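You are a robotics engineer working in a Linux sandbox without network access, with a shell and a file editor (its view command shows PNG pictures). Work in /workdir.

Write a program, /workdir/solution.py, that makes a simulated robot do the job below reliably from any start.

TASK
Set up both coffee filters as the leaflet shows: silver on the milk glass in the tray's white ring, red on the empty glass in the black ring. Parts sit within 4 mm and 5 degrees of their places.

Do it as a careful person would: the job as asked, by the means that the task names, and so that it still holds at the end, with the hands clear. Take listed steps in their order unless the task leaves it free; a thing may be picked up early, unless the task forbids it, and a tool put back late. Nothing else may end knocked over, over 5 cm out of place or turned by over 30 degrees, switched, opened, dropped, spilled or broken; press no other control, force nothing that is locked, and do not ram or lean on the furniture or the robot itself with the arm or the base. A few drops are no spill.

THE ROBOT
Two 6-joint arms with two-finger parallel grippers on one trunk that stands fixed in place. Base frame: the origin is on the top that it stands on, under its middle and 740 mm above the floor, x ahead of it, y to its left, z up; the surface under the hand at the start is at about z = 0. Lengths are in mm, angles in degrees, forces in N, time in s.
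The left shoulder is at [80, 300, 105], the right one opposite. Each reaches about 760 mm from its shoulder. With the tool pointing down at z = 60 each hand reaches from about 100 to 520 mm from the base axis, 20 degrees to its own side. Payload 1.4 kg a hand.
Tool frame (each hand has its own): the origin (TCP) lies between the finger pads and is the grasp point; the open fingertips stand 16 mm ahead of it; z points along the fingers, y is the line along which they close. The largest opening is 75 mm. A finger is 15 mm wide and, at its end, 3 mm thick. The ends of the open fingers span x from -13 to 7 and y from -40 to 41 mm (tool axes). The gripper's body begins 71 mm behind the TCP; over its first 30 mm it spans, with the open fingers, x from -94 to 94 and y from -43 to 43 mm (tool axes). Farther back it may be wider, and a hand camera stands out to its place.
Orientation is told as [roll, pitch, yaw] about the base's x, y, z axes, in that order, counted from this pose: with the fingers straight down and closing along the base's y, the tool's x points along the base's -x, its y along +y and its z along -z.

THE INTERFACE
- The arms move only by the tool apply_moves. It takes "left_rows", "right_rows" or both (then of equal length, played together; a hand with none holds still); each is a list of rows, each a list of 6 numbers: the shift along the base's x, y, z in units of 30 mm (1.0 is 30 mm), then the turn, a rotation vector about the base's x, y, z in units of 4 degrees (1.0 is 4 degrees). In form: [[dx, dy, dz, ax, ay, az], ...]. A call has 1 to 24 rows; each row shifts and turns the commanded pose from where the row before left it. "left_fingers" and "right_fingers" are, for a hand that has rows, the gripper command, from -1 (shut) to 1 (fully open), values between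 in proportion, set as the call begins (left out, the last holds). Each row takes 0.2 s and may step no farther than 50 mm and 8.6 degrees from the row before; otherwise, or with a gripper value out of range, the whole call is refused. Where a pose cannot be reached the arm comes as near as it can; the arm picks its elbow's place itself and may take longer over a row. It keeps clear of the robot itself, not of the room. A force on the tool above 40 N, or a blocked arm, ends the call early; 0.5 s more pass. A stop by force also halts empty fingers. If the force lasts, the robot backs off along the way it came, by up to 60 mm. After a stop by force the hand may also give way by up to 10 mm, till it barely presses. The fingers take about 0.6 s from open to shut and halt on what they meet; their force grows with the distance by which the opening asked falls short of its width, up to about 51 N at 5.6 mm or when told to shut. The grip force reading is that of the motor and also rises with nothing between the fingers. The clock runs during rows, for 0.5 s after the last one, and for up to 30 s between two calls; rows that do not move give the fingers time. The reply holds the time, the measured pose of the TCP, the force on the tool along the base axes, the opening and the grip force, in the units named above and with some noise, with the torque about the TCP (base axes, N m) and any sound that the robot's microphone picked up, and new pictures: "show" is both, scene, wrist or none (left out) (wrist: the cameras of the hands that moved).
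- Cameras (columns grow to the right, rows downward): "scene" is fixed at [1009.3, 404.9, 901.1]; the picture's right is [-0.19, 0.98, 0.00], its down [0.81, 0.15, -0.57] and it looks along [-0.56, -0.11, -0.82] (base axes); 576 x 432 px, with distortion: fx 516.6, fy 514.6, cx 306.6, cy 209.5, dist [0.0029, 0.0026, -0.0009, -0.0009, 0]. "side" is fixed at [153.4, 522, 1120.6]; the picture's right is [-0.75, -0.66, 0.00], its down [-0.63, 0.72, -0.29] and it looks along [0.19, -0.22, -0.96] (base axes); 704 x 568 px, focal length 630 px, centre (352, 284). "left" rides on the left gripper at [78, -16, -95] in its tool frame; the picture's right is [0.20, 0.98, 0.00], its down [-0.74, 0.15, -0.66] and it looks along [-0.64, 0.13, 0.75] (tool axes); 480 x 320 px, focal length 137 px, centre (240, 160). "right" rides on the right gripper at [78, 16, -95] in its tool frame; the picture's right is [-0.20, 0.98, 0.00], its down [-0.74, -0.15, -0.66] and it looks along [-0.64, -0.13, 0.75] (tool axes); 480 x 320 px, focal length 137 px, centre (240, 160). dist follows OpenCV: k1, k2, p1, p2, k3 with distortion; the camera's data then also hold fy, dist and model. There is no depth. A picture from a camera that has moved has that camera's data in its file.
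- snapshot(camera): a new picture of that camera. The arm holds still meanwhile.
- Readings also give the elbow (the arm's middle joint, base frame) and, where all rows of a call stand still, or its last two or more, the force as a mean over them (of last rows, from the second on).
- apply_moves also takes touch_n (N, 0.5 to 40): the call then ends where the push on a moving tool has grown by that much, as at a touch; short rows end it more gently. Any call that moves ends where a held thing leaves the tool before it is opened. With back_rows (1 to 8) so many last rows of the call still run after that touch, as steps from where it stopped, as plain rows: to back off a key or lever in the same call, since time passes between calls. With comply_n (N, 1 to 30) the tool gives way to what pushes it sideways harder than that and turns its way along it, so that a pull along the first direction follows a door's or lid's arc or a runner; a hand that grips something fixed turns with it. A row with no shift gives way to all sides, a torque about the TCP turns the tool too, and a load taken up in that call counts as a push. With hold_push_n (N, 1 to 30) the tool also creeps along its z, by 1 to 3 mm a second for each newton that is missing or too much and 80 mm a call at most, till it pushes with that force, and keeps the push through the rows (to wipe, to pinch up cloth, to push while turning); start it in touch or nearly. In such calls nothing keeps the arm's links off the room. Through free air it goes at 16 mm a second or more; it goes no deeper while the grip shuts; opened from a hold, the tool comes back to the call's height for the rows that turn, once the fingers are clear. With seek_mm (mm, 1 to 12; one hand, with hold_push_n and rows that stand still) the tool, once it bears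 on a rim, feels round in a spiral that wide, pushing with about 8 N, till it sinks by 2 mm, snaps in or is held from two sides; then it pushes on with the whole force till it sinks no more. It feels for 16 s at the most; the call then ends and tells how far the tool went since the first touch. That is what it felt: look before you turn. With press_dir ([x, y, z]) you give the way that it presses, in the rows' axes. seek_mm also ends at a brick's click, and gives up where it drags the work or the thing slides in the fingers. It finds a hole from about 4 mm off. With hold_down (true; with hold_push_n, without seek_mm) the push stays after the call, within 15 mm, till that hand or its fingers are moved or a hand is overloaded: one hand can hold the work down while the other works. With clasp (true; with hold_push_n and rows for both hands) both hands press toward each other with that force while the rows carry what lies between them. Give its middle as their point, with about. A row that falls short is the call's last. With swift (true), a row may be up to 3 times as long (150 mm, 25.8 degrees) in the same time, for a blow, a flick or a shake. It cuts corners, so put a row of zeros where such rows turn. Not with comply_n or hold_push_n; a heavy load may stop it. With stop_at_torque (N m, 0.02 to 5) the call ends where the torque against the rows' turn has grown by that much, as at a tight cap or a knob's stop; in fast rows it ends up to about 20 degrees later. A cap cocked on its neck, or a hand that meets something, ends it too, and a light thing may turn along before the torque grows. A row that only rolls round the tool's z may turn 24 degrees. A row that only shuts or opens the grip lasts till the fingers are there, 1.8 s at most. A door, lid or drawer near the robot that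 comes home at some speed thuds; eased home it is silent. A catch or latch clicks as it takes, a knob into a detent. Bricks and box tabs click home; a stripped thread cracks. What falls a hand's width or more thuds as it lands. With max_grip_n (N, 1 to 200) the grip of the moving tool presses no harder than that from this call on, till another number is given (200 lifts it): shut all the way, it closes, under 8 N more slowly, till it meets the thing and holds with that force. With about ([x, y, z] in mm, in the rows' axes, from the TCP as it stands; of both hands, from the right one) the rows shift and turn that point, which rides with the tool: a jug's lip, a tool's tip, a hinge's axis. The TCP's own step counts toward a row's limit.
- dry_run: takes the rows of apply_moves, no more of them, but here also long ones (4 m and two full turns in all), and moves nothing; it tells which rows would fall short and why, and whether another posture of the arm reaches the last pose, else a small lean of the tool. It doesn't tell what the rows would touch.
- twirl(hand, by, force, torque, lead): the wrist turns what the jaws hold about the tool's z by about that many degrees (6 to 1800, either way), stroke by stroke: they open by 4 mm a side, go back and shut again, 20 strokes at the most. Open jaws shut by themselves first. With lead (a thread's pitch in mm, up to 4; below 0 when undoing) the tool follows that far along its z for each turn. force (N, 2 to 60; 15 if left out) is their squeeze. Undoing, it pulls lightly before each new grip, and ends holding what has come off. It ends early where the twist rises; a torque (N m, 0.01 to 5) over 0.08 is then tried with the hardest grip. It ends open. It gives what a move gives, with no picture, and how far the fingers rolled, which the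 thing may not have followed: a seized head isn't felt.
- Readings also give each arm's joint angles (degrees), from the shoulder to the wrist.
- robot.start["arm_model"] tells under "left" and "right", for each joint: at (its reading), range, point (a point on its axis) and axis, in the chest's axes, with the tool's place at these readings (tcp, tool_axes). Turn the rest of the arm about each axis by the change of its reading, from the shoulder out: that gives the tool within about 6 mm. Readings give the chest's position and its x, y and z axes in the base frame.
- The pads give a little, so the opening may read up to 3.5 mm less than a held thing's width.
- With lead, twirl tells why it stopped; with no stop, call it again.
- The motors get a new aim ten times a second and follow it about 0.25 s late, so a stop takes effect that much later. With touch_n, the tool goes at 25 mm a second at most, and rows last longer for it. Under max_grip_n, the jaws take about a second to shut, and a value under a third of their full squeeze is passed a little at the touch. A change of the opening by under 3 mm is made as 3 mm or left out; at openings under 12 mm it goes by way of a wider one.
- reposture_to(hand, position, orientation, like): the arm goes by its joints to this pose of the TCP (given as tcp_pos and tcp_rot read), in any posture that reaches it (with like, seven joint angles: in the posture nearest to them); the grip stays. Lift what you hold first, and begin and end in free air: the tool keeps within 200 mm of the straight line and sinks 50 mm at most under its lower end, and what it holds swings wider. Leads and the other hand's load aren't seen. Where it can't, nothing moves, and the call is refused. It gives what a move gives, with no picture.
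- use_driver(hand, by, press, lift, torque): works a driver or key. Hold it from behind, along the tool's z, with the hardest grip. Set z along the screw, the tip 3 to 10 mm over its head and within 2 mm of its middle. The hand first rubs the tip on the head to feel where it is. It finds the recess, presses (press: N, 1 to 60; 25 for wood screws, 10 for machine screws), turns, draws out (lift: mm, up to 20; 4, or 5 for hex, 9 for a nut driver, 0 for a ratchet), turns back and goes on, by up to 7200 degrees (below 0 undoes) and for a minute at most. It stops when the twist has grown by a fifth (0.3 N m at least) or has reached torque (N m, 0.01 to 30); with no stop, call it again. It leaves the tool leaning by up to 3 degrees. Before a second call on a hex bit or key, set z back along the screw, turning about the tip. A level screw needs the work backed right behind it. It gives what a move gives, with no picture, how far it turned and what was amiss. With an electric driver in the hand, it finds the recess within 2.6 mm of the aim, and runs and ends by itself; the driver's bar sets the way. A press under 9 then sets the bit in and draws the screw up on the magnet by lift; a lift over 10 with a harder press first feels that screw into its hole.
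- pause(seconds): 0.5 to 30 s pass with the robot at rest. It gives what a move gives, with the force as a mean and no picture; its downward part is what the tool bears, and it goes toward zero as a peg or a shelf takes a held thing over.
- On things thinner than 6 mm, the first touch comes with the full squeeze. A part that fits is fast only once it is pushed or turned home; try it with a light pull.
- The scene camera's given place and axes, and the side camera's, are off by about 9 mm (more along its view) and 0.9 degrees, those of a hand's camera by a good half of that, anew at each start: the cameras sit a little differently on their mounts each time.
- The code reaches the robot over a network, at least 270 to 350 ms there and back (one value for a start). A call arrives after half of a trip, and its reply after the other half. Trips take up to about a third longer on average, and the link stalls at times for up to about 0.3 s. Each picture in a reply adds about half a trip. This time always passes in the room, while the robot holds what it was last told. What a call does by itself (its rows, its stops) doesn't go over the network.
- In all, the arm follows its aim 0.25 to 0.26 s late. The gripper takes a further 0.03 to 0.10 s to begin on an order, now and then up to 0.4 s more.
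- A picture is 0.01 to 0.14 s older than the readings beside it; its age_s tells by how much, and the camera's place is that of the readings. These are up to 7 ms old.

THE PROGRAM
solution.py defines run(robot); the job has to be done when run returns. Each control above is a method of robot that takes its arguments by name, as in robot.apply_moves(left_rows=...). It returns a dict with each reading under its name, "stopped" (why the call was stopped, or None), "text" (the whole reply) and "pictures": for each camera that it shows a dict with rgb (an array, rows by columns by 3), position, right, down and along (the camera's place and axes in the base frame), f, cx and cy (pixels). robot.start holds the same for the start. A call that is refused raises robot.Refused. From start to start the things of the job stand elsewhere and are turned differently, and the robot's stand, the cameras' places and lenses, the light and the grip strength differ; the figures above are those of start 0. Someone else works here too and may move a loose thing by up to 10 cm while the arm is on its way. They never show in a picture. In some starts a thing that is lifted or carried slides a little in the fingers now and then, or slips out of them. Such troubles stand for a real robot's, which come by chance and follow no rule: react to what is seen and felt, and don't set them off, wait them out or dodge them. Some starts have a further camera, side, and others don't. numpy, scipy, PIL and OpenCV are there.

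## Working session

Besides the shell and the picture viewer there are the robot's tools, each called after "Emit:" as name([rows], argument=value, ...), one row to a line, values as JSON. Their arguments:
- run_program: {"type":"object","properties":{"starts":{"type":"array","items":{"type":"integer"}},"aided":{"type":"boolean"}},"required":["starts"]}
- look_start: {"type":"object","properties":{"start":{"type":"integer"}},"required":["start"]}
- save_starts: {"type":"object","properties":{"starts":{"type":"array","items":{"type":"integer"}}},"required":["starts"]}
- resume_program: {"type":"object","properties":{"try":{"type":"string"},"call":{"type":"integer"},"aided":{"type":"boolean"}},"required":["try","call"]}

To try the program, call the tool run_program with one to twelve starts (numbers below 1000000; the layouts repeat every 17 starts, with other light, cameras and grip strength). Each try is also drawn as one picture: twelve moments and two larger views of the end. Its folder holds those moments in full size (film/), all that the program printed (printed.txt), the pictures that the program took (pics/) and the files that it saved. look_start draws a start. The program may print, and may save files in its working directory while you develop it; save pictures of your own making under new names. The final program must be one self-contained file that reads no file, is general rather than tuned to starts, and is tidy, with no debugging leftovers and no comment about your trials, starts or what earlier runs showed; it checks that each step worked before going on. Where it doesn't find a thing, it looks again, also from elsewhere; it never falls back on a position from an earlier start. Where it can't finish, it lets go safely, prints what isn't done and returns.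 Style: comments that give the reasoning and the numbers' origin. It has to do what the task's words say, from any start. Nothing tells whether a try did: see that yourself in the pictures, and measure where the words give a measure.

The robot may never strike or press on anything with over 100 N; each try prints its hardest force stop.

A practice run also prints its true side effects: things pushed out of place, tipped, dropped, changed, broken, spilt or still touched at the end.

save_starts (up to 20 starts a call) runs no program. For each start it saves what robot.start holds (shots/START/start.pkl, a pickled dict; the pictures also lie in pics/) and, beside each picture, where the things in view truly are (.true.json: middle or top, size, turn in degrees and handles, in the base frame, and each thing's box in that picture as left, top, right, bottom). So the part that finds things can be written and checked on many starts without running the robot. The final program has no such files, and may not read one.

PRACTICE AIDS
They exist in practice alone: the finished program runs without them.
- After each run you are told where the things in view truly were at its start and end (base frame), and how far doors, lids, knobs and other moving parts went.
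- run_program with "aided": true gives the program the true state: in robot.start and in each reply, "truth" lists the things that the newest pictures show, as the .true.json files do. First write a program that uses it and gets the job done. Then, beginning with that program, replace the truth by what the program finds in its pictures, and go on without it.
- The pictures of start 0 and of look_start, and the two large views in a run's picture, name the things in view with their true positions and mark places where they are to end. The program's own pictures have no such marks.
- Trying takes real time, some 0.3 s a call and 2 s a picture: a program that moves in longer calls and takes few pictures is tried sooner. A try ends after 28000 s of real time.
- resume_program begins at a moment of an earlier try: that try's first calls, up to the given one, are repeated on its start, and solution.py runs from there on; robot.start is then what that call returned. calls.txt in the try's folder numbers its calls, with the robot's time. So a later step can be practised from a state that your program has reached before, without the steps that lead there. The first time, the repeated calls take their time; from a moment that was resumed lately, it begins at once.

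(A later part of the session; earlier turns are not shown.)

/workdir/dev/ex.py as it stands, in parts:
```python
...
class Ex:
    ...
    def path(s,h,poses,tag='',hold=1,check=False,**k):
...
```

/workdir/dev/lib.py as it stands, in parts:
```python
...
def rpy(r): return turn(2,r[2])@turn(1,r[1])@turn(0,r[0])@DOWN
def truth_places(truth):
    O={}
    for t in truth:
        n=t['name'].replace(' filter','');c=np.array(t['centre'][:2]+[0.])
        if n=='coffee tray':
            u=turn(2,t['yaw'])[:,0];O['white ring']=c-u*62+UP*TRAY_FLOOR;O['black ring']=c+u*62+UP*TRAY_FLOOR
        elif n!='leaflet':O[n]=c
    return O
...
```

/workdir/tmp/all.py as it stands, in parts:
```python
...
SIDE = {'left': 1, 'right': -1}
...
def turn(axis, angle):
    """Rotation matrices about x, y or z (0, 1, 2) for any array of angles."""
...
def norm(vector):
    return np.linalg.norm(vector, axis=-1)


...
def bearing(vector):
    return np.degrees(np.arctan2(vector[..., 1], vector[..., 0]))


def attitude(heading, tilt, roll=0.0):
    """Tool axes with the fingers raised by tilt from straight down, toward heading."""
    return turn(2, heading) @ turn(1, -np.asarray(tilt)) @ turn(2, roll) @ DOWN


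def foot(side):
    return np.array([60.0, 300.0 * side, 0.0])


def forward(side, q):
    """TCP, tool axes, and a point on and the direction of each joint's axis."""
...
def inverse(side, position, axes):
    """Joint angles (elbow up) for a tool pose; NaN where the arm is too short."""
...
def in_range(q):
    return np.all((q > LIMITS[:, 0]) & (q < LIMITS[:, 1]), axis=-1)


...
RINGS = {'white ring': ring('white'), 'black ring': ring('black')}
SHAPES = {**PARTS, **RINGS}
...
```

```bash
cd /workdir && cat src/c_map.py src/d_room.py dev/lib.py
```

```text
# ---------------------------------------------------------------------------------------
# The map: where the things are, fitted together with the arms' errors.
# ---------------------------------------------------------------------------------------
class Mark:
    """A thing at rest in one place.  Each sighting of it also calibrates the arm that saw it."""

    def __init__(self, name, place, level):
        self.name, self.shape = name, SHAPES[name]
        self.place, self.level = np.array(place, float), level       # level: the height it rests at
        self.sightings = []

    def add(self, fit):
        view = fit.view
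        seen = view.lens @ (fit.middle - view.eye)
        # Beyond the edge noise: 0.3 px across, the arm's 0.3 mm, and 2.5 % in a depth told by size.
        spread = (view.lens @ fit.spread @ view.lens.T + np.outer(seen, seen) * 0.025 ** 2
                  + np.eye(3) * (0.3 ** 2 + (0.3 * norm(seen) / view.f) ** 2))
        self.sightings.append((view.arm, view.q, view.slack, seen, np.linalg.inv(np.linalg.cholesky(spread))))


def adjust(arms, marks, tolerances=(2.5, 2.5)):
    """Least squares over the arms' errors and the marks' places; sightings that miss by more
    than the tolerance (in their own spreads) count less and less."""
    marks, size = [mark for mark in marks if mark.sightings], len(USUAL)
    first = size * len(arms)
    for tolerance in tolerances:
        information = np.diag(np.r_[np.tile(SPREAD ** -2.0, len(arms)), np.tile([1e-6, 1e-6, 0.5 ** -2], len(marks))])
        pull = -information @ np.concatenate([arm.errors - USUAL for arm in arms]
                                             + [(mark.place[2] - mark.level) * UP for mark in marks])
        for a, arm in enumerate(arms):
            rows = [(m, mark.place + mark.shape.middle * UP, *sighting[1:])
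                    for m, mark in enumerate(marks) for sighting in mark.sightings if sighting[0] is arm]
            if not rows:
                continue
            index, middles, q, slack, seen, scale = (np.array(column) for column in zip(*rows))
            trials = arm.errors + np.vstack([np.zeros(size), 1e-3 * np.eye(size)])
            eyes, lenses = arm.camera(q, slack, trials[:, None])
            misses = apply(scale, apply(lenses, middles - eyes) - seen)
            slopes = np.zeros((len(rows), 3, len(pull)))
            slopes[:, :, a * size:(a + 1) * size] = np.moveaxis(misses[1:] - misses[0], 0, -1) / 1e-3
            for row, m in enumerate(index):
                slopes[row, :, first + 3 * m:first + 3 * m + 3] = scale[row] @ lenses[0, row]
            weights = np.repeat(1 / (1 + (norm(misses[0]) / tolerance) ** 2), 3)
            slopes = slopes.reshape(-1, len(pull))
            information += slopes.T @ (slopes * weights[:, None])
            pull -= slopes.T @ (weights * misses[0].ravel())
        step = np.linalg.solve(information, pull)
        for a, arm in enumerate(arms):
            arm.errors = arm.errors + step[a * size:(a + 1) * size]
        for mark, move in zip(marks, step[first:].reshape(-1, 3)):
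            mark.place = mark.place + move


def level_of(name):
    return TRAY_FLOOR if name in RINGS else 0.0


def first_calibration(arms, views):
    """Each thing is there only once, so its surest guesses in different pictures belong together,
    although arms that are degrees off put them up to 100 mm apart."""
    marks = []
    for name in SHAPES:
        sure = [(view, place, score) for view in views for place, score, share in view.guessed(name)[:1]
                if score > 0.55 and share > 0.7]
        if sure:
            centre = max((place for _, place, _ in sure),
                         key=lambda c: sum(score ** 3 for _, place, score in sure if norm(place - c) < 60))
            marks.append(Mark(name, centre, level_of(name)))
            for view, place, _ in sure:
                if norm(place - centre) < 100:
                    marks[-1].add(view.fit(name, place, lean=4, shift=30, reaches=(3, 2, 1.5, 1)))
    adjust(arms, marks, (60, 30, 15, 8, 4, 2.5, 2.5))


def evidence(views, name, place):
    """The three best pictures' say on a guess: a stain or a mirror image fits from one side only."""
    middle = (place + SHAPES[name].middle * UP)[None]
    found = [view.best_near(name, place, 2 + norm(place - view.eye) / 70) for view in views
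             if norm(place - view.eye) < 800 and view.shows(middle)[0]]
    found = sorted(((score * min(1, share + 0.2), place) for place, score, share in found), key=lambda f: -f[0])[:3]
    weights = [weight * score for weight, (score, _) in zip((0.45, 0.33, 0.22), found)]
    if sum(weights) == 0:
        return 0, place
    return sum(weights), np.average([place for _, place in found], axis=0, weights=weights)


def identify(views, names, taken=()):
    """Marks for those of the named things that the pictures show, surest first, one to a place."""
    options, marks = [], {}
    for name in names:
        tried = []
        guesses = [guess for view in views for guess in view.guessed(name)]
        for place, score, _ in sorted(guesses, key=lambda guess: -guess[1] * guess[2]):
            if len(tried) < 8 and all(norm(place - other) > 15 for other in tried):
                tried.append(place)
                options.append((name, *evidence(views, name, place)))
    for name, score, place in sorted(options, key=lambda option: -option[1]):
        free = all(norm(place - other.place) > SHAPES[name].radius + other.shape.radius - 8
                   for other in [*marks.values(), *taken])
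        if name not in marks and free and score > 0.35:
            marks[name] = Mark(name, place, level_of(name))
            marks[name].score = score
    return marks, options


def measure(view, mark, reach=None, on_table=True):
    """The fit of a thing that shows near its mark, else None."""
    distance = norm(mark.place - view.eye)
    if distance > 520 or not view.shows((mark.place + mark.shape.middle * UP)[None])[0]:
        return None
    place, score, share = view.best_near(mark.name, mark.place, reach or 2 + distance / 70, on_table)
    if score < 0.4 or share < 0.6:
        return None
    fit = view.fit(mark.name, place)
    return fit if fit.quality > 0.45 else None


# ---------------------------------------------------------------------------------------
# The room: what the arms must stay clear of.
# ---------------------------------------------------------------------------------------
def leaflet_points(across, up):
    """Points in the plane of the A3 leaflet (420 x 297), which leans back over a 193 mm foot."""
    return np.array([[-96 + 0.452 * u, a, 0.892 * u] for a in across for u in up])


def find_leaflet(views):
    """Middle (x, y) and the direction of its back: white paper within its outline, none outside."""
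    inside = leaflet_points(np.linspace(-200, 200, 7), (8, 70, 140))
    outside = np.vstack([leaflet_points((-228, 228), (10, 45, 80, 115, 150)),
                         box_corners([-114], np.linspace(-200, 200, 7), [0])])
    foot_edge, side_edges = leaflet_points(np.linspace(-200, 200, 11), [0]), leaflet_points((-210, 210), range(10, 290, 30))
    border = np.vstack([foot_edge, side_edges])
    along = np.array([[0, 1, 0]] * len(foot_edge) + [[0.452, 0, 0.892]] * len(side_edges))
    papers = [cv2.GaussianBlur(likeness(view.tint, 'paper'), (0, 0), 1.5) for view in views]

    def merit(poses, with_edges):
        facing, middles = np.swapaxes(turn(2, poses[:, 2]), 1, 2), (poses * [1, 1, 0])[:, None]
        sums, counts = np.zeros((2, 3, len(poses)))
        for view, paper in zip(views, papers):
            for i, points in enumerate((inside, outside)):
                pixels = view.pixels(middles + points @ facing)
                seen = sample(view.open, pixels)
                sums[i] += (seen * sample(paper, pixels)).sum(1)
                counts[i] += seen.sum(1)
            if with_edges:
                agreement, share = view.agreement(*view.across(middles + border @ facing, along @ facing))
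                sums[2] += agreement * share * len(border)
                counts[2] += share * len(border)
        return [1, -1, 1] @ (sums / (counts + 20))

    poses = box_corners(np.arange(350, 900, 20), np.arange(-500, 501, 20), np.arange(-66, 67, 6))
    best = poses[np.argmax(merit(poses, False))]
    for step in (8, 4, 2):
        poses = best + box_corners(*[np.arange(-4, 5) * step] * 3) * [1, 1, 0.25]
        merits = merit(poses, True)
        best = poses[np.argmax(merits)]
    return best, merits.max()


def find_wall(views, leaflet):
    """Normal and distance of the table's far edge, where the wall rises.  The leaflet stands
    with its back to it, so the edge lies behind the leaflet and runs about the same way."""
    lines = box_corners(leaflet[2] + np.arange(-24, 25), np.arange(60, 400, 5), [0])
    frames = np.swapaxes(turn(2, lines[:, 0]), 1, 2)
    middles = leaflet * [1, 1, 0] + frames[:, 0] * lines[:, 1:2]
    contrast = np.zeros(len(lines))
    for view in views:
        table = likeness(view.tint, 'table')
        near, far = (view.pixels(middles[:, None] + box_corners([x], np.arange(-900, 901, 40), [0]) @ frames)
                     for x in (-15, 15))
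        contrast += (sample(view.open, near) * sample(view.open, far) * (sample(table, near) - sample(table, far))).sum(1)
    best = np.argmax(contrast)
    return frames[best, 0], middles[best] @ frames[best, 0]


@lru_cache(None)
def hand_balls(side, width):
    """Balls (x, y, z, radius) in tool axes that fill the fingers, the body and the camera."""
    finger = np.array([[4, 1.5, 13, 3], [-3, 1.5, 13, 3], [1, 2, 4, 6], [-2, 4, -8, 9], [-4, 9, -25, 13],
                       [-5, 13, -48, 15], [-20, 4, -7, 6], [-32, 7, -22, 10], [-55, 9, -38, 12], [-85, 9, -56, 14]])
    finger = finger + [0, width / 2, 0, 0]
    body = [[x, y, -74, 19] for x in (-80, -44, -10) for y in (-27, 0, 27)] + [[-44, 0, z, 32] for z in (-105, -135)]
    camera = [[81, -17 * side, -98, 16], [50, -11 * side, -102, 8], [20, -6 * side, -105, 8]]
    return np.vstack([finger, finger * [1, -1, 1, 1], body, camera])


def arm_balls(arm, q, width, held=None):
    """Middles and radii of balls that fill the arm, and what it holds, at any array of readings."""
    tcp, axes, points, directions = forward(arm.side, arm.true_joints(q))
    balls = hand_balls(arm.side, round(width))
    if held is not None:
        around = np.arange(0, 360, 30.0)
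        skin = np.vstack([circle(r, z, around) for r, z in SHAPES[held.name].section if r > 20])
        skin = held.place + skin @ frame_about(held.axis).T
        balls = np.vstack([balls, np.c_[skin, np.ones(len(skin))]])
    _, shoulder, elbow, wrist, knuckle, _ = np.moveaxis(points, -2, 0)
    links = [knuckle, knuckle + 50 * arm.side * directions[..., 4, :], (shoulder + elbow) / 2]
    links += [elbow + (wrist - elbow) * part for part in np.linspace(0, 1, 5)]
    middles = np.concatenate([tcp[..., None, :] + balls[:, :3] @ np.swapaxes(axes, -1, -2), np.stack(links, -2)], -2)
    return arm.stand(middles), np.r_[balls[:, 3], [45.0] * len(links)]


def to_cylinder(points, centre, radius, top):
    out, up = np.hypot(points[..., 0] - centre[0], points[..., 1] - centre[1]) - radius, points[..., 2] - top
    return np.hypot(np.maximum(out, 0), np.maximum(up, 0)) + np.minimum(np.maximum(out, up), 0)


class Room:
    def __init__(self):
        self.marks, self.leaflet, self.wall = {}, None, None

    def distance(self, points, ignore=()):
        """From points to the nearest thing that stands on the table or behind it."""
        # The head's post stands on the origin and leans back; the arms' feet have flat plates.
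        lean = points + np.maximum(points[..., 2:] - 60, 0) * [0.33, 0, 0]
        gaps = [to_cylinder(points, (0, 0), 52, 90), to_cylinder(lean, (0, 0), 25, 900)]
        for side in SIDE.values():
            gaps.append(to_cylinder(points, foot(side), 50, 140))
            gaps += [to_cylinder(points, foot(side) + [0, y, 0], 48, 5) for y in (-65, 65)]
        for name, mark in self.marks.items():
            if name not in ignore and name in PARTS:
                gaps.append(to_cylinder(points, mark.place, mark.shape.radius, mark.place[2] + mark.shape.height))
        if 'tray' not in ignore and all(name in self.marks for name in RINGS):
            # The tray is 260 x 140 x 20 mm, with its rings on its long axis.
            white, black = (self.marks[name].place * [1, 1, 0] for name in RINGS)
            beyond = np.abs((points - (white + black) / 2) @ turn(2, bearing(black - white))) - [130, 70, 20]
            gaps.append(norm(np.maximum(beyond, 0)) + np.minimum(beyond.max(-1), 0))
        if self.leaflet is not None:
            x, y, z = np.moveaxis((points - self.leaflet * [1, 1, 0]) @ turn(2, self.leaflet[2]), -1, 0)
            beyond = np.stack([0.452 * z - 0.892 * (x + 96), np.abs(y) - 210, np.maximum(x - 96, z - 265)], -1)
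            gaps.append(norm(np.maximum(beyond, 0)) + np.minimum(beyond.max(-1), 0) - 5)
        if self.wall is not None:
            # A shelf stands out from the wall above the height of the wrist.
            gaps.append(self.wall[1] - 15 - points @ self.wall[0] - np.clip(points[..., 2] - 370, 0, 70))
        return np.min(gaps, axis=0)

    def clearance(self, arm, other, q, width, held=None, ignore=()):
        """The least gap round the arm at each of these readings, and its lowest point."""
        middles, radii = arm_balls(arm, q, width, held)
        lowest = (middles[..., 2] - radii).min(-1)
        # The upper arm rises from its own foot, so that ball is left out here.
        gaps = np.delete(self.distance(middles, ignore) - radii, -6, -1).min(-1)
        if other is not None:
            for middle, radius in zip(*arm_balls(other, other.q, other.width)):
                if radius > 14:
                    gaps = np.minimum(gaps, (norm(middles - middle) - radii).min(-1) - radius - 10)
        # The table's height is known best of all, so a small gap to it counts for more.
        return np.minimum(gaps, lowest + 10), lowest
import glob,sys,pickle,time
exec(compile(''.join(open(f).read() for f in sorted(glob.glob('/workdir/src/[a-z]_*.py'))),'/workdir/tmp/all.py','exec'))
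open('/workdir/tmp/all.py','w').write(''.join(open(f).read() for f in sorted(glob.glob('/workdir/src/[a-z]_*.py'))))
np.set_printoptions(precision=2,suppress=True,linewidth=200)
def rpy(r): return turn(2,r[2])@turn(1,r[1])@turn(0,r[0])@DOWN
def truth_places(truth):
    O={}
    for t in truth:
        n=t['name'].replace(' filter','');c=np.array(t['centre'][:2]+[0.])
        if n=='coffee tray':
            u=turn(2,t['yaw'])[:,0];O['white ring']=c-u*62+UP*TRAY_FLOOR;O['black ring']=c+u*62+UP*TRAY_FLOOR
        elif n!='leaflet':O[n]=c
    return O
def old_views(run):
    L=pickle.load(open(f'/workdir/runs/{run}/log.pkl','rb'));arms={h:Arm(h) for h in SIDE};V=[];T={}
    for tag,k,r in L:
        for t in r.get('truth',[]) or []:T.setdefault(t['name'],t)
        if tag!='view' or r.get('stopped'):continue
        for h,p in r.get('pictures',{}).items():
            a=arms[h];a.q=inverse(a.side,np.array(r[h+'_tcp_pos']),rpy(r[h+'_tcp_rot']));a.aim=inverse(a.side,*k['cmd'][h]);a.width=r[h+'_width']
            V.append(View(a,p))
    for a in arms.values():
        a.table=np.median([v.table_tint() for v in V if v.arm is a],axis=0)
    return arms,[v.develop(v.arm.table) for v in V],T
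def draw(v,items,scale=2,mask=True):
    im=v.rgb[:,:,::-1].copy()
    if mask: im[v.open<.5]=im[v.open<.5]//2+np.uint8([60,0,0])
    im=cv2.resize(im,None,fx=scale,fy=scale,interpolation=cv2.INTER_CUBIC);lab=[]
    for n,place,axis,text in items:
        F=frame_about(axis);P,_=SHAPES[n].outline((v.eye-place)@F,48);u=(v.pixels(place+P@F.T)+.5)*scale-.5
        for a in u.clip(-999,9999):cv2.circle(im,(int(a[0]*16),int(a[1]*16)),8,(0,255,255),-1,cv2.LINE_AA,shift=4)
        lab.append((u.mean(0),text))
    im=im[::-1,::-1].copy()
    for u,t in lab:cv2.putText(im,t,(int(im.shape[1]-u[0]),int(im.shape[0]-u[1]+25)),0,.4,(255,0,255),1,cv2.LINE_AA)
    return im
def sheet(ims,cols,fn='/workdir/tmp/m.png'):
    ims=list(ims)+[0*ims[0]]*(-len(ims)%cols);cv2.imwrite(fn,np.vstack([np.hstack(ims[i:i+cols]) for i in range(0,len(ims),cols)]))
def align(A,B):
    "2-D rigid map A->B"
    A=np.array(A)[:,:2];B=np.array(B)[:,:2];w=np.ones(len(A))
    for _ in range(10):
        a=np.average(A,0,w);b=np.average(B,0,w);H=((A-a)*w[:,None]).T@(B-b);t=np.arctan2(H[0,1]-H[1,0],H[0,0]+H[1,1]);R=turn(2,np.degrees(t))
        f=lambda X:(np.asarray(X,float)-np.r_[a,0])@R.T+np.r_[b,0]
        w=1/(1+(norm(f(np.c_[A,0*w])[:,:2]-B)/3)**2)
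    return f
def calibrated(s):
    arms,V,T=old_views(f'006_start{s}');e,M,kept=pickle.load(open(f'/workdir/tmp/cal{s}.pkl','rb'));O=truth_places(T.values())
    for h in arms:arms[h].errors=e[h]
    for v,k in zip(V,kept):v.place();v.kept=k
    return arms,V,T,M,align([O[n] for n in M],list(M.values()))
def lines(im,v,polys,scale,col=(0,255,255)):
    for P in polys:
        P=np.array(P,float);P=np.vstack([np.linspace(a,b,12) for a,b in zip(P,np.roll(P,-1,0))]);P=P[(P-v.eye)@v.lens[2]>10]
        u=np.array(im.shape[1::-1])-(v.pixels(P)+.5)*scale
        for a in u.clip(-999,9999):cv2.circle(im,(int(a[0]*16),int(a[1]*16)),12,col,-1,cv2.LINE_AA,shift=4)
    return im
```

```bash
cd /workdir && cat dev/ex.py dev/s1.py && ls runs runs/006_start0 && ls shots/0 shots/0/pics 2>/dev/null | head -30
```

```text
import pickle,numpy as np
from kin import *
OUT=open('out.txt','a')
class Ex:
    def __init__(s,robot):
        s.r=robot; s.last=robot.start; s.log=[('start',{},robot.start)]
        s.cmd={h:s.pose(h) for h in SIDE}
        s.truth={t['name']:t for t in robot.start.get('truth',[])}
    def pose(s,h): return np.array(s.last[h+'_tcp_pos']),rpy2R(s.last[h+'_tcp_rot'])
    def call(s,name,tag='',**k):
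        r=getattr(s.r,name)(**k)
        if name!='dry_run':
            s.last={**s.last,**r}
            for t in r.get('truth',[]) or []: s.truth[t['name']]=t
        s.log.append((tag or name,dict(k,cmd={h:(c[0].copy(),c[1].copy()) for h,c in s.cmd.items()}),r))
        return r
    def path(s,h,poses,tag='',hold=1,check=False,**k):
        rows=[];p0,Rc=s.cmd[h]
        for p,R in poses:
            rows.append([float(x) for x in np.r_[(p-p0)/30,Rot.from_matrix(R@Rc.T).as_rotvec(degrees=True)/4]]); p0,Rc=p,R
        if check:
            st=max(1,int(np.ceil(len(poses)/20))); big=[];a,b=s.cmd[h]
            for p,R in poses[::-1][::st][::-1]:
                big.append([float(x) for x in np.r_[(p-a)/30,Rot.from_matrix(R@b.T).as_rotvec(degrees=True)/4]]); a,b=p,R
            r=s.r.dry_run(**{h+'_rows':big})
            if 'would fall short' in r['text']: print('dry',tag,p0.round(),r['text'][:150],file=OUT); return None
        rows+=[[0.]*6]*hold
        s.cmd[h]=(p0,Rc)
        while rows:
            kk=dict(k)
            if len(rows)>24: kk.pop('show',None)
            r=s.call('apply_moves',tag,**{h+'_rows':rows[:24]},**kk); rows=rows[24:]
            for key in r:
                if 'reach' in key or 'short' in key: print('!!',key,r[key])
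            if r['stopped']: print('STOP',r['stopped']); break
        q,Rq=s.pose(h)
        print(tag,h,'cmd',p0.round(1),'err',(q-p0).round(1),Rot.from_matrix(Rq@Rc.T).as_rotvec(degrees=True).round(1),'F',r[h+'_contact_force'],'w',r[h+'_width'],r[h+'_finger_force'],'t',r['time_s'],file=OUT,flush=True)
        if r['stopped'] or 'out of reach' in r['text']: s.cmd[h]=(q,Rq)
        return r
    def lin(s,h,p,R,tag='',step=30,rstep=6,**k):
        p=np.array(p,float); p0,Rc=s.cmd[h]
        rv=Rot.from_matrix(R@Rc.T).as_rotvec(degrees=True)
        n=int(max(1,np.ceil(np.linalg.norm(p-p0)/step),np.ceil(np.linalg.norm(rv)/rstep)))
        return s.path(h,[(p0+(p-p0)*t,Rot.from_rotvec(rv*t,degrees=True).as_matrix()@Rc) for t in np.arange(1,n+1)/n],tag,**k)
    def jnt(s,h,qs,tag='',step=35,rstep=7,**k):
        q0=ik(h,*s.cmd[h]); poses=[]
        for q in qs:
            n=1
            while True:
                P=[fk(h,q0+(q-q0)*t) for t in np.arange(n+1)/n]
                if all(np.linalg.norm(a[0]-b[0])<step and np.degrees(Rot.from_matrix(a[1]@b[1].T).magnitude())<rstep for a,b in zip(P,P[1:])): break
                n+=1
            poses+=P[1:]; q0=q
        return s.path(h,poses,tag,**k)
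    def high(s,h,p,R,z=190):
        """joint pose above p, tilted enough"""
        d=p[:2]-base(h); az=np.degrees(np.arctan2(d[1],d[0])); r=np.linalg.norm(d)
        t0=np.degrees(np.arccos(-R[2,2]))
        for rr in (r,r-30,r-60,r-100):
            for t in np.arange(t0,80,3):
                q=ik(h,np.r_[base(h)+d/r*rr,z],toolR(az,t))
                if ok(q): return q
    def over(s,h,p,R,tag='',**k):
        q=ik(h,p,R)
        if not ok(q): print('skip',tag,q); return None
        return s.jnt(h,[s.high(h,*s.cmd[h]),s.high(h,np.array(p),R),q],tag,**k)
    def save(s,name='log.pkl'): pickle.dump(s.log,open(name,'wb'))
import sys; sys.path.insert(0,'/workdir/src')
import pickle
from a_kin import *
import kin as K, ex
A=[(0,205,150,70,0),(0,230,150,35,-50),(0,205,150,0,0),(0,230,150,-20,50),(0,230,150,-45,-50),(0,205,150,-72,0)]
B=[(25,290,232,-70,0),(25,290,232,-38,12),(25,290,232,-6,-12),(25,290,232,26,12),(25,290,232,58,0)]
C=[(30,480,200,42,0),(30,480,200,15,0),(30,480,200,-10,0)]
def q_of(h,t,r,z,az,off):
    s=SIDE[h]; p=foot(s)+turn(2,s*az)@[r,0,z]
    return inverse(s,p,attitude(s*(az+off),t))
def run(robot):
    from coll0 import grip_pts,clearance
    e=ex.Ex(robot); T=dict(e.truth)
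    T.setdefault('leaflet',dict(centre=[620,0,133],size=[420,193,265],yaw=-90,foot_top_z=[0,265]))
    T={'leaflet':T['leaflet']}
    try:
        for h in SIDE:
            e.jnt(h,[q_of(h,0,205,150,0,0),q_of(h,10,260,175,75,0)],'park',hold=2,check=True,**{h+'_fingers':-.8})
        for h in SIDE:
            for v in A+B: e.jnt(h,[q_of(h,*v)],'view',hold=2,check=True,show='wrist')
            for v in C:
                q=q_of(h,*v);p,R=K.fk(h,q)
                if clearance(grip_pts(h,8)@R.T+p,T)>20: e.jnt(h,[q_of(h,25,290,232,v[3],0),q],'view',hold=2,check=True,show='wrist'); e.jnt(h,[q_of(h,25,290,232,v[3],0)],'back')
            e.jnt(h,[q_of(h,10,260,175,75,0)],'park',hold=2,check=True)
        for c in('scene','side'):
            if c in robot.start['pictures']: e.call('snapshot',camera=c)
    finally: e.save()
if __name__=='__main__':
    for v in A+B+C+[(10,260,175,75,0)]:
        q=q_of('left',*v);print(v,q.round(),in_range(q),np.abs(K.fk('left',q)[0]-forward(1,q)[0]).max().round(6))
    import ba
    print(gravity_load(1,q),ba.grav('left',q))
runs:
002_start0
003_start14
003_start6
004_start14
004_start6
004_start9
005_start6
006_start0
006_start1
006_start2
006_start3
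006_start4
006_start5
006_start6
006_start7
006_start8

runs/006_start0:
calls.txt
film
film.png
log.pkl
out.txt
pics
printed.txt
solution.py
shots/0:
pics
start.pkl

shots/0/pics:
000_left.json
000_left.png
000_left.true.json
000_right.json
000_right.png
000_right.true.json
000_scene.json
000_scene.png
000_scene.true.json
000_side.json
000_side.png
000_side.true.json
```

View /workdir/start0/pics/000_scene.png

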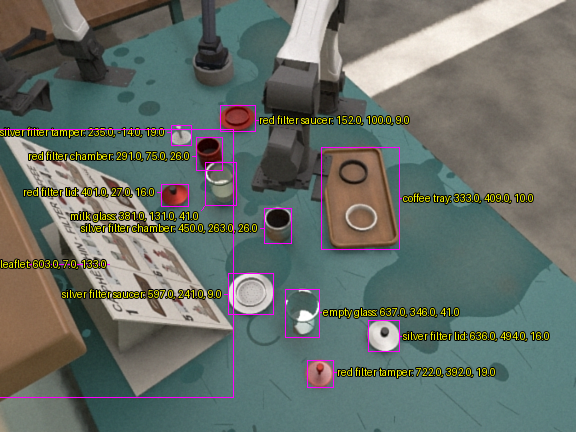

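```bash
cd /workdir && cat > tmp/t.py <<'EOF'
exec(open('/workdir/dev/lib.py').read())
import json
for s in range(17):
    T={}
    for c in ('scene','side','left','right'):
        try: j=json.load(open(f'shots/{s}/pics/000_{c}.true.json'))
        except Exception as e: continue
        if isinstance(j,dict): j=j.get('things',j.get('truth',j))
        for t in j: T.setdefault(t['name'],t)
    O=truth_places(T.values())
    st=pickle.load(open(f'shots/{s}/start.pkl','rb'))
    out=[]
    for n in SHAPES:
        if n in O:
            d={h:(norm(O[n][:2]-foot(SIDE[h])[:2]),SIDE[h]*bearing(O[n]-foot(SIDE[h]))) for h in SIDE}
            h=min(d,key=lambda h:d[h][0]) if n in RINGS or 'white ring' not in O else ('left' if O['white ring'][1]+O['black ring'][1]>0 else 'right')
            out.append(f"{n.split()[0][0]}{n.split()[1][:2]}:{h[0]}{d[h][0]:.0f}/{d[h][1]:.0f}")
    print(s,' '.join(out), 'leaf',T.get('leaflet',{}).get('centre'),T.get('leaflet',{}).get('yaw'), st['left_tcp_pos'],st['right_tcp_pos'])
EOF
python3 tmp/t.py; cat shots/0/pics/000_scene.true.json | head -c 1500
```

```text
0 mgl:l363/-28 egl:l579/5 ssa:l540/-6 sch:l392/-5 sta:l359/-61 sli:l608/19 rsa:l220/-65 rch:l322/-44 rta:l668/8 rli:l437/-39 wri:l355/20 bri:l233/24 leaf [603.0, 7.0, 133.0] -132.0 [397.2, 293.7, 119.7] [305.8, -294.1, 126.6]
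1 mgl:l379/-36 egl:l564/-4 ssa:l488/31 sch:l510/13 sta:l217/-68 sli:l626/18 rsa:l465/-20 rch:l448/-59 rta:l747/3 rli:l354/-78 wri:l360/3 bri:l268/-12 leaf [552.0, -86.0, 133.0] -127.0 [397.9, 293.5, 118.5] [306.3, -294.4, 127.6]
2 mgl:r495/-2 egl:r378/-89 ssa:r505/-57 sch:r493/-43 sta:r746/-2 sli:r166/-63 rsa:r363/19 rch:r593/12 rta:r385/-65 rli:r493/26 wri:r304/-36 bri:r365/-18 leaf [682.0, 18.0, 133.0] -47.0 [398.0, 294.0, 121.8] [180.3, -530.0, 124.8]
3 mgl:r206/72 egl:r349/-78 ssa:r662/-40 sch:r366/-47 sta:r543/31 sli:r503/-60 rsa:r294/46 rch:r357/27 rta:r279/-63 rli:r439/67 wri:r313/0 bri:r221/-18 leaf None None [396.6, 294.3, 116.8] [158.3, -538.5, 124.2]
4 mgl:r737/25 egl:r257/-48 ssa:r446/-75 sch:r396/-38 sta:r405/19 sli:r187/-94 rsa:r501/33 rch:r548/16 rta:r433/-56 rli:r716/5 wri:r319/-7 bri:r200/1 leaf [564.0, 37.0, 133.0] -51.0 [305.8, 294.6, 128.1] [158.3, -538.7, 124.9]
5 mgl:r463/-8 egl:r218/-67 ssa:r342/-59 sch:r335/-77 sta:r391/10 sli:r410/-88 rsa:r435/35 rch:r701/3 rta:r517/-67 rli:r576/8 wri:r311/-27 bri:r222/-8 leaf [584.0, -27.0, 133.0] -35.0 [398.2, 292.9, 116.9] [398.1, -293.4, 124.5]
6 mgl:r454/-8 egl:r572/-69 ssa:r397/-83 sch:r712/-77 sta:r153/-47 sli:r559/-53 rsa:r187/24 rch:r369/-22 rta:r710/-69 rli:r463/25 wri:l319/-51 bri:r298/-50 leaf [610.0, 101.0, 133.0] -94.0 [397.0, 293.7, 117.8] [397.5, -293.4, 124.8]
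7 mgl:l486/-49 egl:l384/-22 ssa:l194/79 sch:l296/25 sta:l541/-76 sli:l353/-6 rsa:l413/-68 rch:l726/-54 rta:l140/33 rli:l647/-70 wri:l220/-20 bri:l270/-47 leaf [618.0, 235.0, 133.0] -87.0 [397.9, 293.9, 117.4] [398.1, -294.4, 124.7]
8 mgl:l155/-91 egl:l656/14 ssa:l426/12 sch:l612/-7 sta:l425/-62 sli:l436/31 rsa:l456/-38 rch:l423/-96 rta:l511/-16 rli:l331/-69 wri:l217/-5 bri:l337/-12 leaf [652.0, -44.0, 133.0] -129.0 [166.7, 535.0, 120.6] [395.8, -294.3, 127.4]
9 mgl:r136/59 egl:r695/-59 ssa:r315/-55 sch:r510/-35 sta:r210/-68 sli:r615/-74 rsa:r384/59 rch:r294/43 rta:r445/-86 rli:r381/28 wri:r303/3 bri:r287/-21 leaf [645.0, -60.0, 133.0] -91.0 [397.1, 294.0, 118.5] [397.9, -294.3, 125.2]
10 mgl:r522/5 egl:r336/-60 ssa:r471/-48 sch:r433/-33 sta:r388/34 sli:r266/-38 rsa:r439/17 rch:r667/9 rta:r350/-40 rli:r595/23 wri:r357/-10 bri:r280/8 leaf [673.0, -76.0, 133.0] -41.0 [388.1, 220.4, 140.2] [158.5, -537.6, 125.0]
11 mgl:r521/-8 egl:r449/-73 ssa:r137/-43 sch:r450/-61 sta:r471/13 sli:r321/-78 rsa:r543/22 rch:r364/24 rta:r416/-44 rli:r651/26 wri:r299/-11 bri:r199/7 leaf [602.0, 10.0, 133.0] -54.0 [306.2, 293.9, 120.5] [158.8, -538.1, 125.3]
12 mgl:r481/38 egl:r375/-40 ssa:r199/-77 sch:r565/-50 sta:r428/65 sli:r151/-25 rsa:r221/36 rch:r283/65 rta:r537/-36 rli:r385/44 wri:r344/-17 bri:r354/3 leaf None None [397.1, 293.8, 123.5] [156.5, -533.4, 120.3]
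13 mgl:r352/5 egl:r226/-84 ssa:r537/-52 sch:r743/-65 sta:r309/58 sli:r436/-76 rsa:r398/-9 rch:r328/28 rta:r461/-36 rli:r173/44 wri:r348/-43 bri:r278/-24 leaf [630.0, -227.0, 133.0] -93.0 [396.8, 293.4, 117.4] [398.3, -294.8, 124.8]
14 mgl:l643/-61 egl:l394/-13 ssa:l400/5 sch:l240/-1 sta:l263/-72 sli:l168/-64 rsa:l495/-65 rch:l536/-79 rta:l156/16 rli:l747/-56 wri:l287/-32 bri:l368/-48 leaf [628.0, -8.0, 133.0] -83.0 [398.1, 293.8, 125.2] [397.1, -294.1, 125.2]
15 mgl:r512/9 egl:r206/-36 ssa:r162/-111 sch:r314/-27 sta:r617/32 sli:r341/-78 rsa:r445/23 rch:r299/49 rta:r105/1 rli:r616/18 wri:r353/1 bri:r271/19 leaf [487.0, -41.0, 133.0] -44.0 [298.6, 242.1, 128.8] [158.2, -538.3, 124.9]
16 mgl:l409/-24 egl:l310/4 ssa:l158/12 sch:l450/37 sta:l428/-63 sli:l213/-61 rsa:l389/-79 rch:l734/-63 rta:l404/23 rli:l539/-50 wri:l260/-22 bri:l329/-42 leaf [616.0, 148.0, 133.0] -95.0 [397.8, 293.4, 117.3] [398.4, -293.8, 125.1]
{"time_s": 0.0, "things": [{"name": "coffee tray", "centre": [333.0, 409.0, 10.0], "size": [260.0, 140.0, 20.0], "yaw": -166.0, "tilt": 0, "foot_top_z": [0.0, 20.0], "box": [321, 147, 399, 249]}, {"name": "milk glass", "centre": [381.0, 131.0, 41.0], "size": [58.0, 58.0, 82.0], "yaw": -18.0, "tilt": 0, "foot_top_z": [0.0, 82.0], "box": [205, 162, 236, 205]}, {"name": "silver filter saucer", "centre": [597.0, 241.0, 9.0], "size": [84.0, 84.0, 18.0], "yaw": 48.0, "tilt": 0, "foot_top_z": [0.0, 18.0], "box": [228, 273, 273, 314]}, {"name": "silver filter chamber", "centre": [450.0, 263.0, 26.0], "size": [52.0, 52.0, 52.0], "yaw": 176.0, "tilt": 0, "foot_top_z": [0.0, 52.0], "box": [264, 208, 291, 243]}, {"name": "silver filter tamper", "centre": [235.0, -14.0, 19.0], "size": [46.0, 46.0, 38.0], "yaw": -128.0, "tilt": 0, "foot_top_z": [0.0, 38.0], "box": [171, 125, 191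, 145]}, {"name": "silver filter lid", "centre": [636.0, 494.0, 16.0], "size": [57.0, 57.0, 31.0], "yaw": 109.0, "tilt": 0, "foot_top_z": [0.0, 31.0], "box": [368, 320, 399, 351]}, {"name": "empty glass", "centre": [637.0, 346.0, 41.0], "size": [58.0, 58.0, 82.0], "yaw": 51.0, "tilt": 0, "foot_top_z": [0.0, 82.0], "box": [285, 289, 319, 337]}, {"name": "red filter saucer", "centre": [152.0, 100.0, 9.0], "size": [84.0, 84.0, 18.0], "yaw": -60.0, "tilt": 0, "foot_top_z": [0.0, 18.0], "box": [220, 105, 255, 131]}, {"name": "red filter chamber", "centre": [291.0, 75.0, 26.0], "size": [52.0, 52.0, 52.0], "yaw": 126.0, "t
```

```bash
cd /workdir && cat > tmp/t.py <<'EOF'
exec(open('/workdir/dev/lib.py').read())
L=pickle.load(open('runs/006_start0/log.pkl','rb'))
for tag,k,r in L[1:8]:
    if tag=='view':
        print(r.keys()); print(r['text'][:900]); p=list(r['pictures'].values())[0]; print({k:v for k,v in p.items() if k!='rgb'}); break
for tag,k,r in L:
    if tag=='dry_run': print(r); break
for s in range(17):
    st=pickle.load(open(f'shots/{s}/start.pkl','rb'))
    print(s,[ (forward(SIDE[h],np.delete(st[h+'_joint angles'],2))[0]-st[h+'_tcp_pos']) for h in SIDE], st.get('chest position'))
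EOF
python3 tmp/t.py; cat dev/e4.py; cat runs/005_start6/out.txt | head -50
```

```text
dict_keys(['stopped', 'text', 'time_s', 'left_tcp_pos', 'left_tcp_rot', 'left_contact_force', 'left_mean force', 'left_wrist_torque', 'left_width', 'left_finger_force', 'left_joint angles', 'left_elbow', 'right_tcp_pos', 'right_tcp_rot', 'right_contact_force', 'right_mean force', 'right_wrist_torque', 'right_width', 'right_finger_force', 'right_joint angles', 'right_elbow', "left joints allow a turn about the tool's z of", 'chest position', 'chest axes', 'stops so far', 'truth', 'pictures'])
time_s: 9.6
left_tcp_pos: [130.7, 487.6, 148.1]
left_tcp_rot: [0.2, 0.7, 70.9]
left_contact_force: [0.2, 3.2, 1.7]
left_mean force: [0.23, 2.65, 0.86]
left_wrist_torque: [0.04, -0.06, -0.04]
left_width: 8.4
left_finger_force: 0.1
left_joint angles: [-69.5, -5.2, 0.0, 104.5, 81.4, 90.2, 1.4]
left_elbow: [59.1, 296.0, 368.1]
right_tcp_pos: [225.9, -442.1, 164.3]
right_tcp_rot: [-0.4, -2.7, -41.6]
right_contact_force: [-1.1, -1.2, 1.1]
right_mean force: [0.18, -1.55, 1.47]
right_wrist_torque: [-0.01, -0.01, 0.0]
right_width: 7.7
right_finger_force: 0.0
right_joint angles: [-40.4, -4.0, 0.0, 99.1, 82.2, 90.5, 1.1]
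right_elbow: [60.9, -301.1, 368.0]
left joints allow a turn about the tool's z of: [130.0, -120.0]
chest position: [0.1, 0.1, 105.2]
chest axes: [[1.0, 0.0, 0.0], [0.0, 1.0, 0.0], [0.0, 0.0, 1.0]]
stops so far: 1
{'position': array([120.9, 409.8, 244.1]), 'right': array([-0.99,  0.13,  0.01]), 'down': array([0.1 , 0.76, 0.65]), 'along': array([ 0.08,  0.64, -0.76]), 'f': 137.2, 'cx': 240.0, 'cy': 160.0, 'age_s': 0.03}
0 [array([ 0.04,  0.05, -0.19]), array([-0.46, -0.26, -0.22])] [0.1, 0.1, 105.2]
1 [array([-0.19,  0.32,  0.05]), array([-0.15, -0.08, -0.11])] [-0.1, -0.1, 105.0]
2 [array([0.3 , 0.02, 0.43]), array([ 0.12, -0.07,  0.06])] [-0.0, -0.2, 105.2]
3 [array([-0.03, -0.18, -0.22]), array([-0.15,  0.44,  0.02])] [-0.1, -0.1, 104.7]
4 [array([-0.06,  0.1 ,  0.35]), array([-0.15,  0.16,  0.25])] [0.0, -0.1, 105.0]
5 [array([-0.02, -0.26,  0.15]), array([-0.05, -0.2 ,  0.11])] [0.0, -0.0, 105.1]
6 [array([ 0.33, -0.39, -0.17]), array([0.13, 0.17, 0.01])] [-0.0, 0.2, 105.0]
7 [array([-0.12, -0.01, -0.28]), array([-0.04, -0.07,  0.13])] [-0.2, -0.0, 104.9]
8 [array([ 0.02, -0.02, -0.27]), array([-0.36, -0.2 , -0.31])] [0.1, -0.0, 104.9]
9 [array([ 0.22,  0.2 , -0.31]), array([ 0.13, -0.03,  0.08])] [-0.1, -0.0, 105.1]
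10 [array([-0.28, -0.3 ,  0.14]), array([ 0.31, -0.14, -0.41])] [-0.1, -0.1, 104.9]
11 [array([-0.14, -0.06, -0.  ]), array([ 0.26,  0.03, -0.28])] [-0.1, -0.0, 105.0]
12 [array([-0.15, -0.05,  0.17]), array([0.32, 0.27, 0.03])] [-0.0, 0.1, 105.1]
13 [array([ 0.13, -0.24, -0.01]), array([-0.23,  0.11, -0.08])] [-0.1, -0.1, 105.0]
14 [array([-0.04, -0.29,  0.22]), array([ 0.09, -0.01,  0.24])] [0.1, -0.1, 105.1]
15 [array([-0.1 , -0.09, -0.1 ]), array([ 0.12,  0.33, -0.17])] [0.0, 0.0, 105.0]
16 [array([-0.02,  0.05, -0.18]), array([ 0.03,  0.07, -0.13])] [0.0, 0.1, 105.0]
import numpy as np
from kin import *; from ex import Ex; from coll0 import *
def run(robot):
    e=Ex(robot)
    try:
        # left hand shows itself, right hand looks
        e.over('left',np.array([290,60,190.]),toolR(-45,25),'show',check=True)
        e.over('right',np.array([200,-110,200.]),toolR(55,45),'look',check=True,show='wrist')
        for p,R in (([270,30,170.],toolR(-30,15)),([270,20,150.],toolR(-30,5,40)),([270,20,150.],toolR(-30,5,-60))):
            e.jnt('left',[ik('left',p,R)],'show',check=True)
            for w in(1,-.7):
                e.path('left',[e.cmd['left']],'w',hold=3,left_fingers=w,show='wrist');e.call('snapshot',camera='right')
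        e.over('right',np.array([330,-300,150.]),toolR(0,5),'away',check=True)
        for h in SIDE:
            e.over(h,np.r_[base(h)+[250,120*SIDE[h]],150],toolR(25*SIDE[h],0),'fing',check=True)
            for w in(1,.5,0,-.5,-.8,1):
                e.path(h,[e.cmd[h]],'fw',hold=4,show='wrist',**{h+'_fingers':w})
    finally:
        e.save()
show left cmd [290.  60. 190.] err [ 0.6 -0.5 -1.6] [ 0.5  0.9 -0.6] F [3.4, -2.5, 2.1] w 75.0 0.0 t 3.6
look right cmd [ 200. -110.  200.] err [-0.1 -4.7 -5.1] [-1.  1. -1.] F [0.9, -0.5, -0.4] w 75.0 0.0 t 7.5
show left cmd [270.  30. 170.] err [ 0.1  1.7 -0.1] [-0.7 -0.1 -0.9] F [-2.5, 3.2, -2.6] w 75.0 0.1 t 9.6
w left cmd [270.  30. 170.] err [-0.4  1.8  0.8] [-0.5  0.2 -0.1] F [-1.8, 2.8, -1.6] w 75.0 0.2 t 11.1
w left cmd [270.  30. 170.] err [-0.4  1.6  0.6] [-0.4  0.1 -0.1] F [-1.7, 3.6, -2.2] w 11.4 0.1 t 13.7
show left cmd [270.  20. 150.] err [-2.5  2.3  0.2] [ 0.2 -0.7 -1.3] F [-2.4, 3.6, -2.2] w 11.4 0.0 t 16.8
w left cmd [270.  20. 150.] err [-2.7  1.8  1.1] [ 0.2 -0.5 -0.6] F [-2.9, 3.7, -2.9] w 74.8 0.0 t 18.8
w left cmd [270.  20. 150.] err [-2.3  1.5  0.7] [ 0.3 -0.5 -0.6] F [-4.0, 2.5, -2.7] w 11.3 0.0 t 21.4
show left cmd [270.  20. 150.] err [-1.   3.   0.9] [-0.4  0.   1.3] F [-1.5, 4.0, -2.7] w 11.3 0.1 t 26.3
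w left cmd [270.  20. 150.] err [-0.7  3.1  1.1] [-0.4 -0.1  0.7] F [-1.5, 1.7, -1.1] w 75.0 0.0 t 28.4
w left cmd [270.  20. 150.] err [-0.7  2.9  1.1] [-0.4 -0.1  0.7] F [-1.8, 3.2, -1.1] w 11.3 0.0 t 30.9
dry away [ 330. -300.  150.] right hand would fall short: row 6, 7, 8, 9 (row 6: the arm would meet the other arm; short by 22.0 mm and 6.0 degrees; another posture of the arm rea
fing left cmd [310. 420. 150.] err [-0.1  0.7  5.5] [ 0.9 -0.5  0.4] F [1.2, -0.4, 1.2] w 11.3 0.1 t 37.6
fw left cmd [310. 420. 150.] err [-0.1  0.4  5.4] [ 0.8 -0.4  0.3] F [-0.7, -0.4, 1.7] w 75.0 0.0 t 39.8
fw left cmd [310. 420. 150.] err [-0.2  0.5  5.2] [ 0.8 -0.4  0.3] F [-0.8, -0.8, 0.5] w 56.0 0.0 t 41.9
fw left cmd [310. 420. 150.] err [0.3 0.2 5.1] [ 0.8 -0.5  0.2] F [0.0, 0.2, 1.0] w 38.0 0.1 t 44.1
fw left cmd [310. 420. 150.] err [-0.1  0.6  4.8] [ 0.7 -0.4  0.2] F [-1.0, -1.2, 0.0] w 19.0 0.1 t 46.2
fw left cmd [310. 420. 150.] err [-0.2  0.7  4.7] [ 0.8 -0.4  0.3] F [-0.9, -1.1, 0.1] w 8.1 0.0 t 48.4
fw left cmd [310. 420. 150.] err [0.  0.7 4.5] [ 0.8 -0.4  0.3] F [0.4, 0.5, 0.1] w 74.6 0.1 t 50.8
fing right cmd [ 310. -420.  150.] err [ 4.1 -2.3  6. ] [-1.3 -1.4 -0.6] F [0.8, -0.2, 1.8] w 75.0 0.1 t 55.4
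fw right cmd [ 310. -420.  150.] err [ 4.  -2.3  5.9] [-1.3 -1.4 -0.6] F [0.1, -0.5, 1.2] w 75.0 0.0 t 57.2
fw right cmd [ 310. -420.  150.] err [ 3.9 -2.   5.7] [-1.2 -1.3 -0.5] F [0.3, 0.7, 2.0] w 56.0 0.0 t 59.4
fw right cmd [ 310. -420.  150.] err [ 3.7 -1.6  5.6] [-1.  -1.3 -0.4] F [-0.2, 0.4, 0.1] w 38.0 0.1 t 61.6
fw right cmd [ 310. -420.  150.] err [ 3.1 -1.4  5. ] [-1.  -1.2 -0.4] F [0.6, 0.0, 1.1] w 19.0 0.1 t 63.8
fw right cmd [ 310. -420.  150.] err [ 2.9 -1.4  4.8] [-1.  -1.1 -0.4] F [1.2, -0.5, 1.1] w 8.1 0.0 t 65.7
fw right cmd [ 310. -420.  150.] err [ 2.7 -1.5  4.7] [-0.9 -1.  -0.3] F [0.3, 1.3, 1.3] w 74.9 0.1 t 68.0
```

```bash
cd /workdir && cat > dev/e5.py <<'EOF'
exec(open('/workdir/dev/lib.py').read())
def read(r,h):
    s=SIDE[h];q=np.delete(r[h+'_joint angles'],2).astype(float)
    p,R,pts,ax=forward(s,q)
    J=np.vstack([np.radians(np.cross(ax,p-pts)).T,ax.T])
    e=np.r_[r[h+'_tcp_pos']-p,Rotation.from_matrix(rpy(r[h+'_tcp_rot'])@R.T).as_rotvec(degrees=True)]
    return q+np.linalg.solve(J.T@J+np.eye(6),J.T@e)
def run(robot):
    h='left';s=1;log=[];st=dict(q=read(robot.start,h));st['aim']=st['q']
    rng=np.random.default_rng(0)
    def go(aim,tag,n=None,hold=0):
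        a=st['aim'];n=n or int(np.ceil(np.abs(aim-a).max()/3)+1)
        qs=np.vstack([a+(aim-a)*t for t in np.arange(n+1)/n]+[aim]*hold)
        p,R=forward(s,qs)[:2]
        rows=np.c_[np.diff(p,axis=0)/30,Rotation.from_matrix(R[1:]@np.swapaxes(R[:-1],1,2)).as_rotvec(degrees=True)/4]
        for i in range(0,len(rows),24): r=robot.apply_moves(left_rows=rows[i:i+24].tolist())
        q=read(r,h);log.append((tag,st['aim'],st['q'],aim,q,r['time_s'],r['left_contact_force']));st.update(q=q,aim=aim)
        return r
    fr=np.array([0.4,0.85,0.85,0.7,0.55,0.55])
    try:
        q0=inverse(s,foot(s)+turn(2,-20)@[300,0,190],attitude(-20,20))
        go(q0,'to')
        for rep in range(3):
            for d in (1,-1):
                go(q0-d*3,'far');go(q0+d*fr,'back3');go(st['aim'],'wait',1);go(st['q'],'centre',1);go(st['aim'],'wait',1)
        for rep in range(3):
            for d in (1,-1):
                go(q0-d*(fr+.7),'far',1);go(q0+d*fr,'back1',2);go(st['q'],'centre',1)
        for rep in range(3):
            for d in (1,-1):
                go(q0-d*3,'far');go(q0+d*fr,'back3')
                for k in range(6): go(st['aim']+d*.07,'creep',1)
        for rep in range(40):
            d=rng.choice([-1,1],6);m=rng.uniform(0,.6,6)
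            go(st['q']+d*(m+fr),'jump',1);go(st['q'],'centre',1)
        print(robot.dry_run(left_rows=[[0,0,0,0,0,0]]))
        print(robot.dry_run(left_rows=[[30,0,0,0,0,0]]))
        P=[]
        for k in range(700):
            p=foot(s)+turn(2,rng.uniform(-120,60))@[rng.uniform(90,330),0,rng.uniform(15,200)]
            q=inverse(s,p,attitude(bearing(p-foot(s))+rng.uniform(-110,110),rng.uniform(0,45)))
            if not in_range(q): continue
            a=forward(s,st['aim']);b=forward(s,q)
            t=robot.dry_run(left_rows=[np.r_[(b[0]-a[0])/30,Rotation.from_matrix(b[1]@a[1].T).as_rotvec(degrees=True)/4].tolist()])['text']
            P.append((q,t))
        log.append(('dry',P))
    finally: pickle.dump(log,open('log.pkl','wb'))
EOF
cat > solution.py <<'EOF'
import sys; sys.path.insert(0,'/workdir/dev')
from e5 import run
EOF
```

```text
(no output)
```

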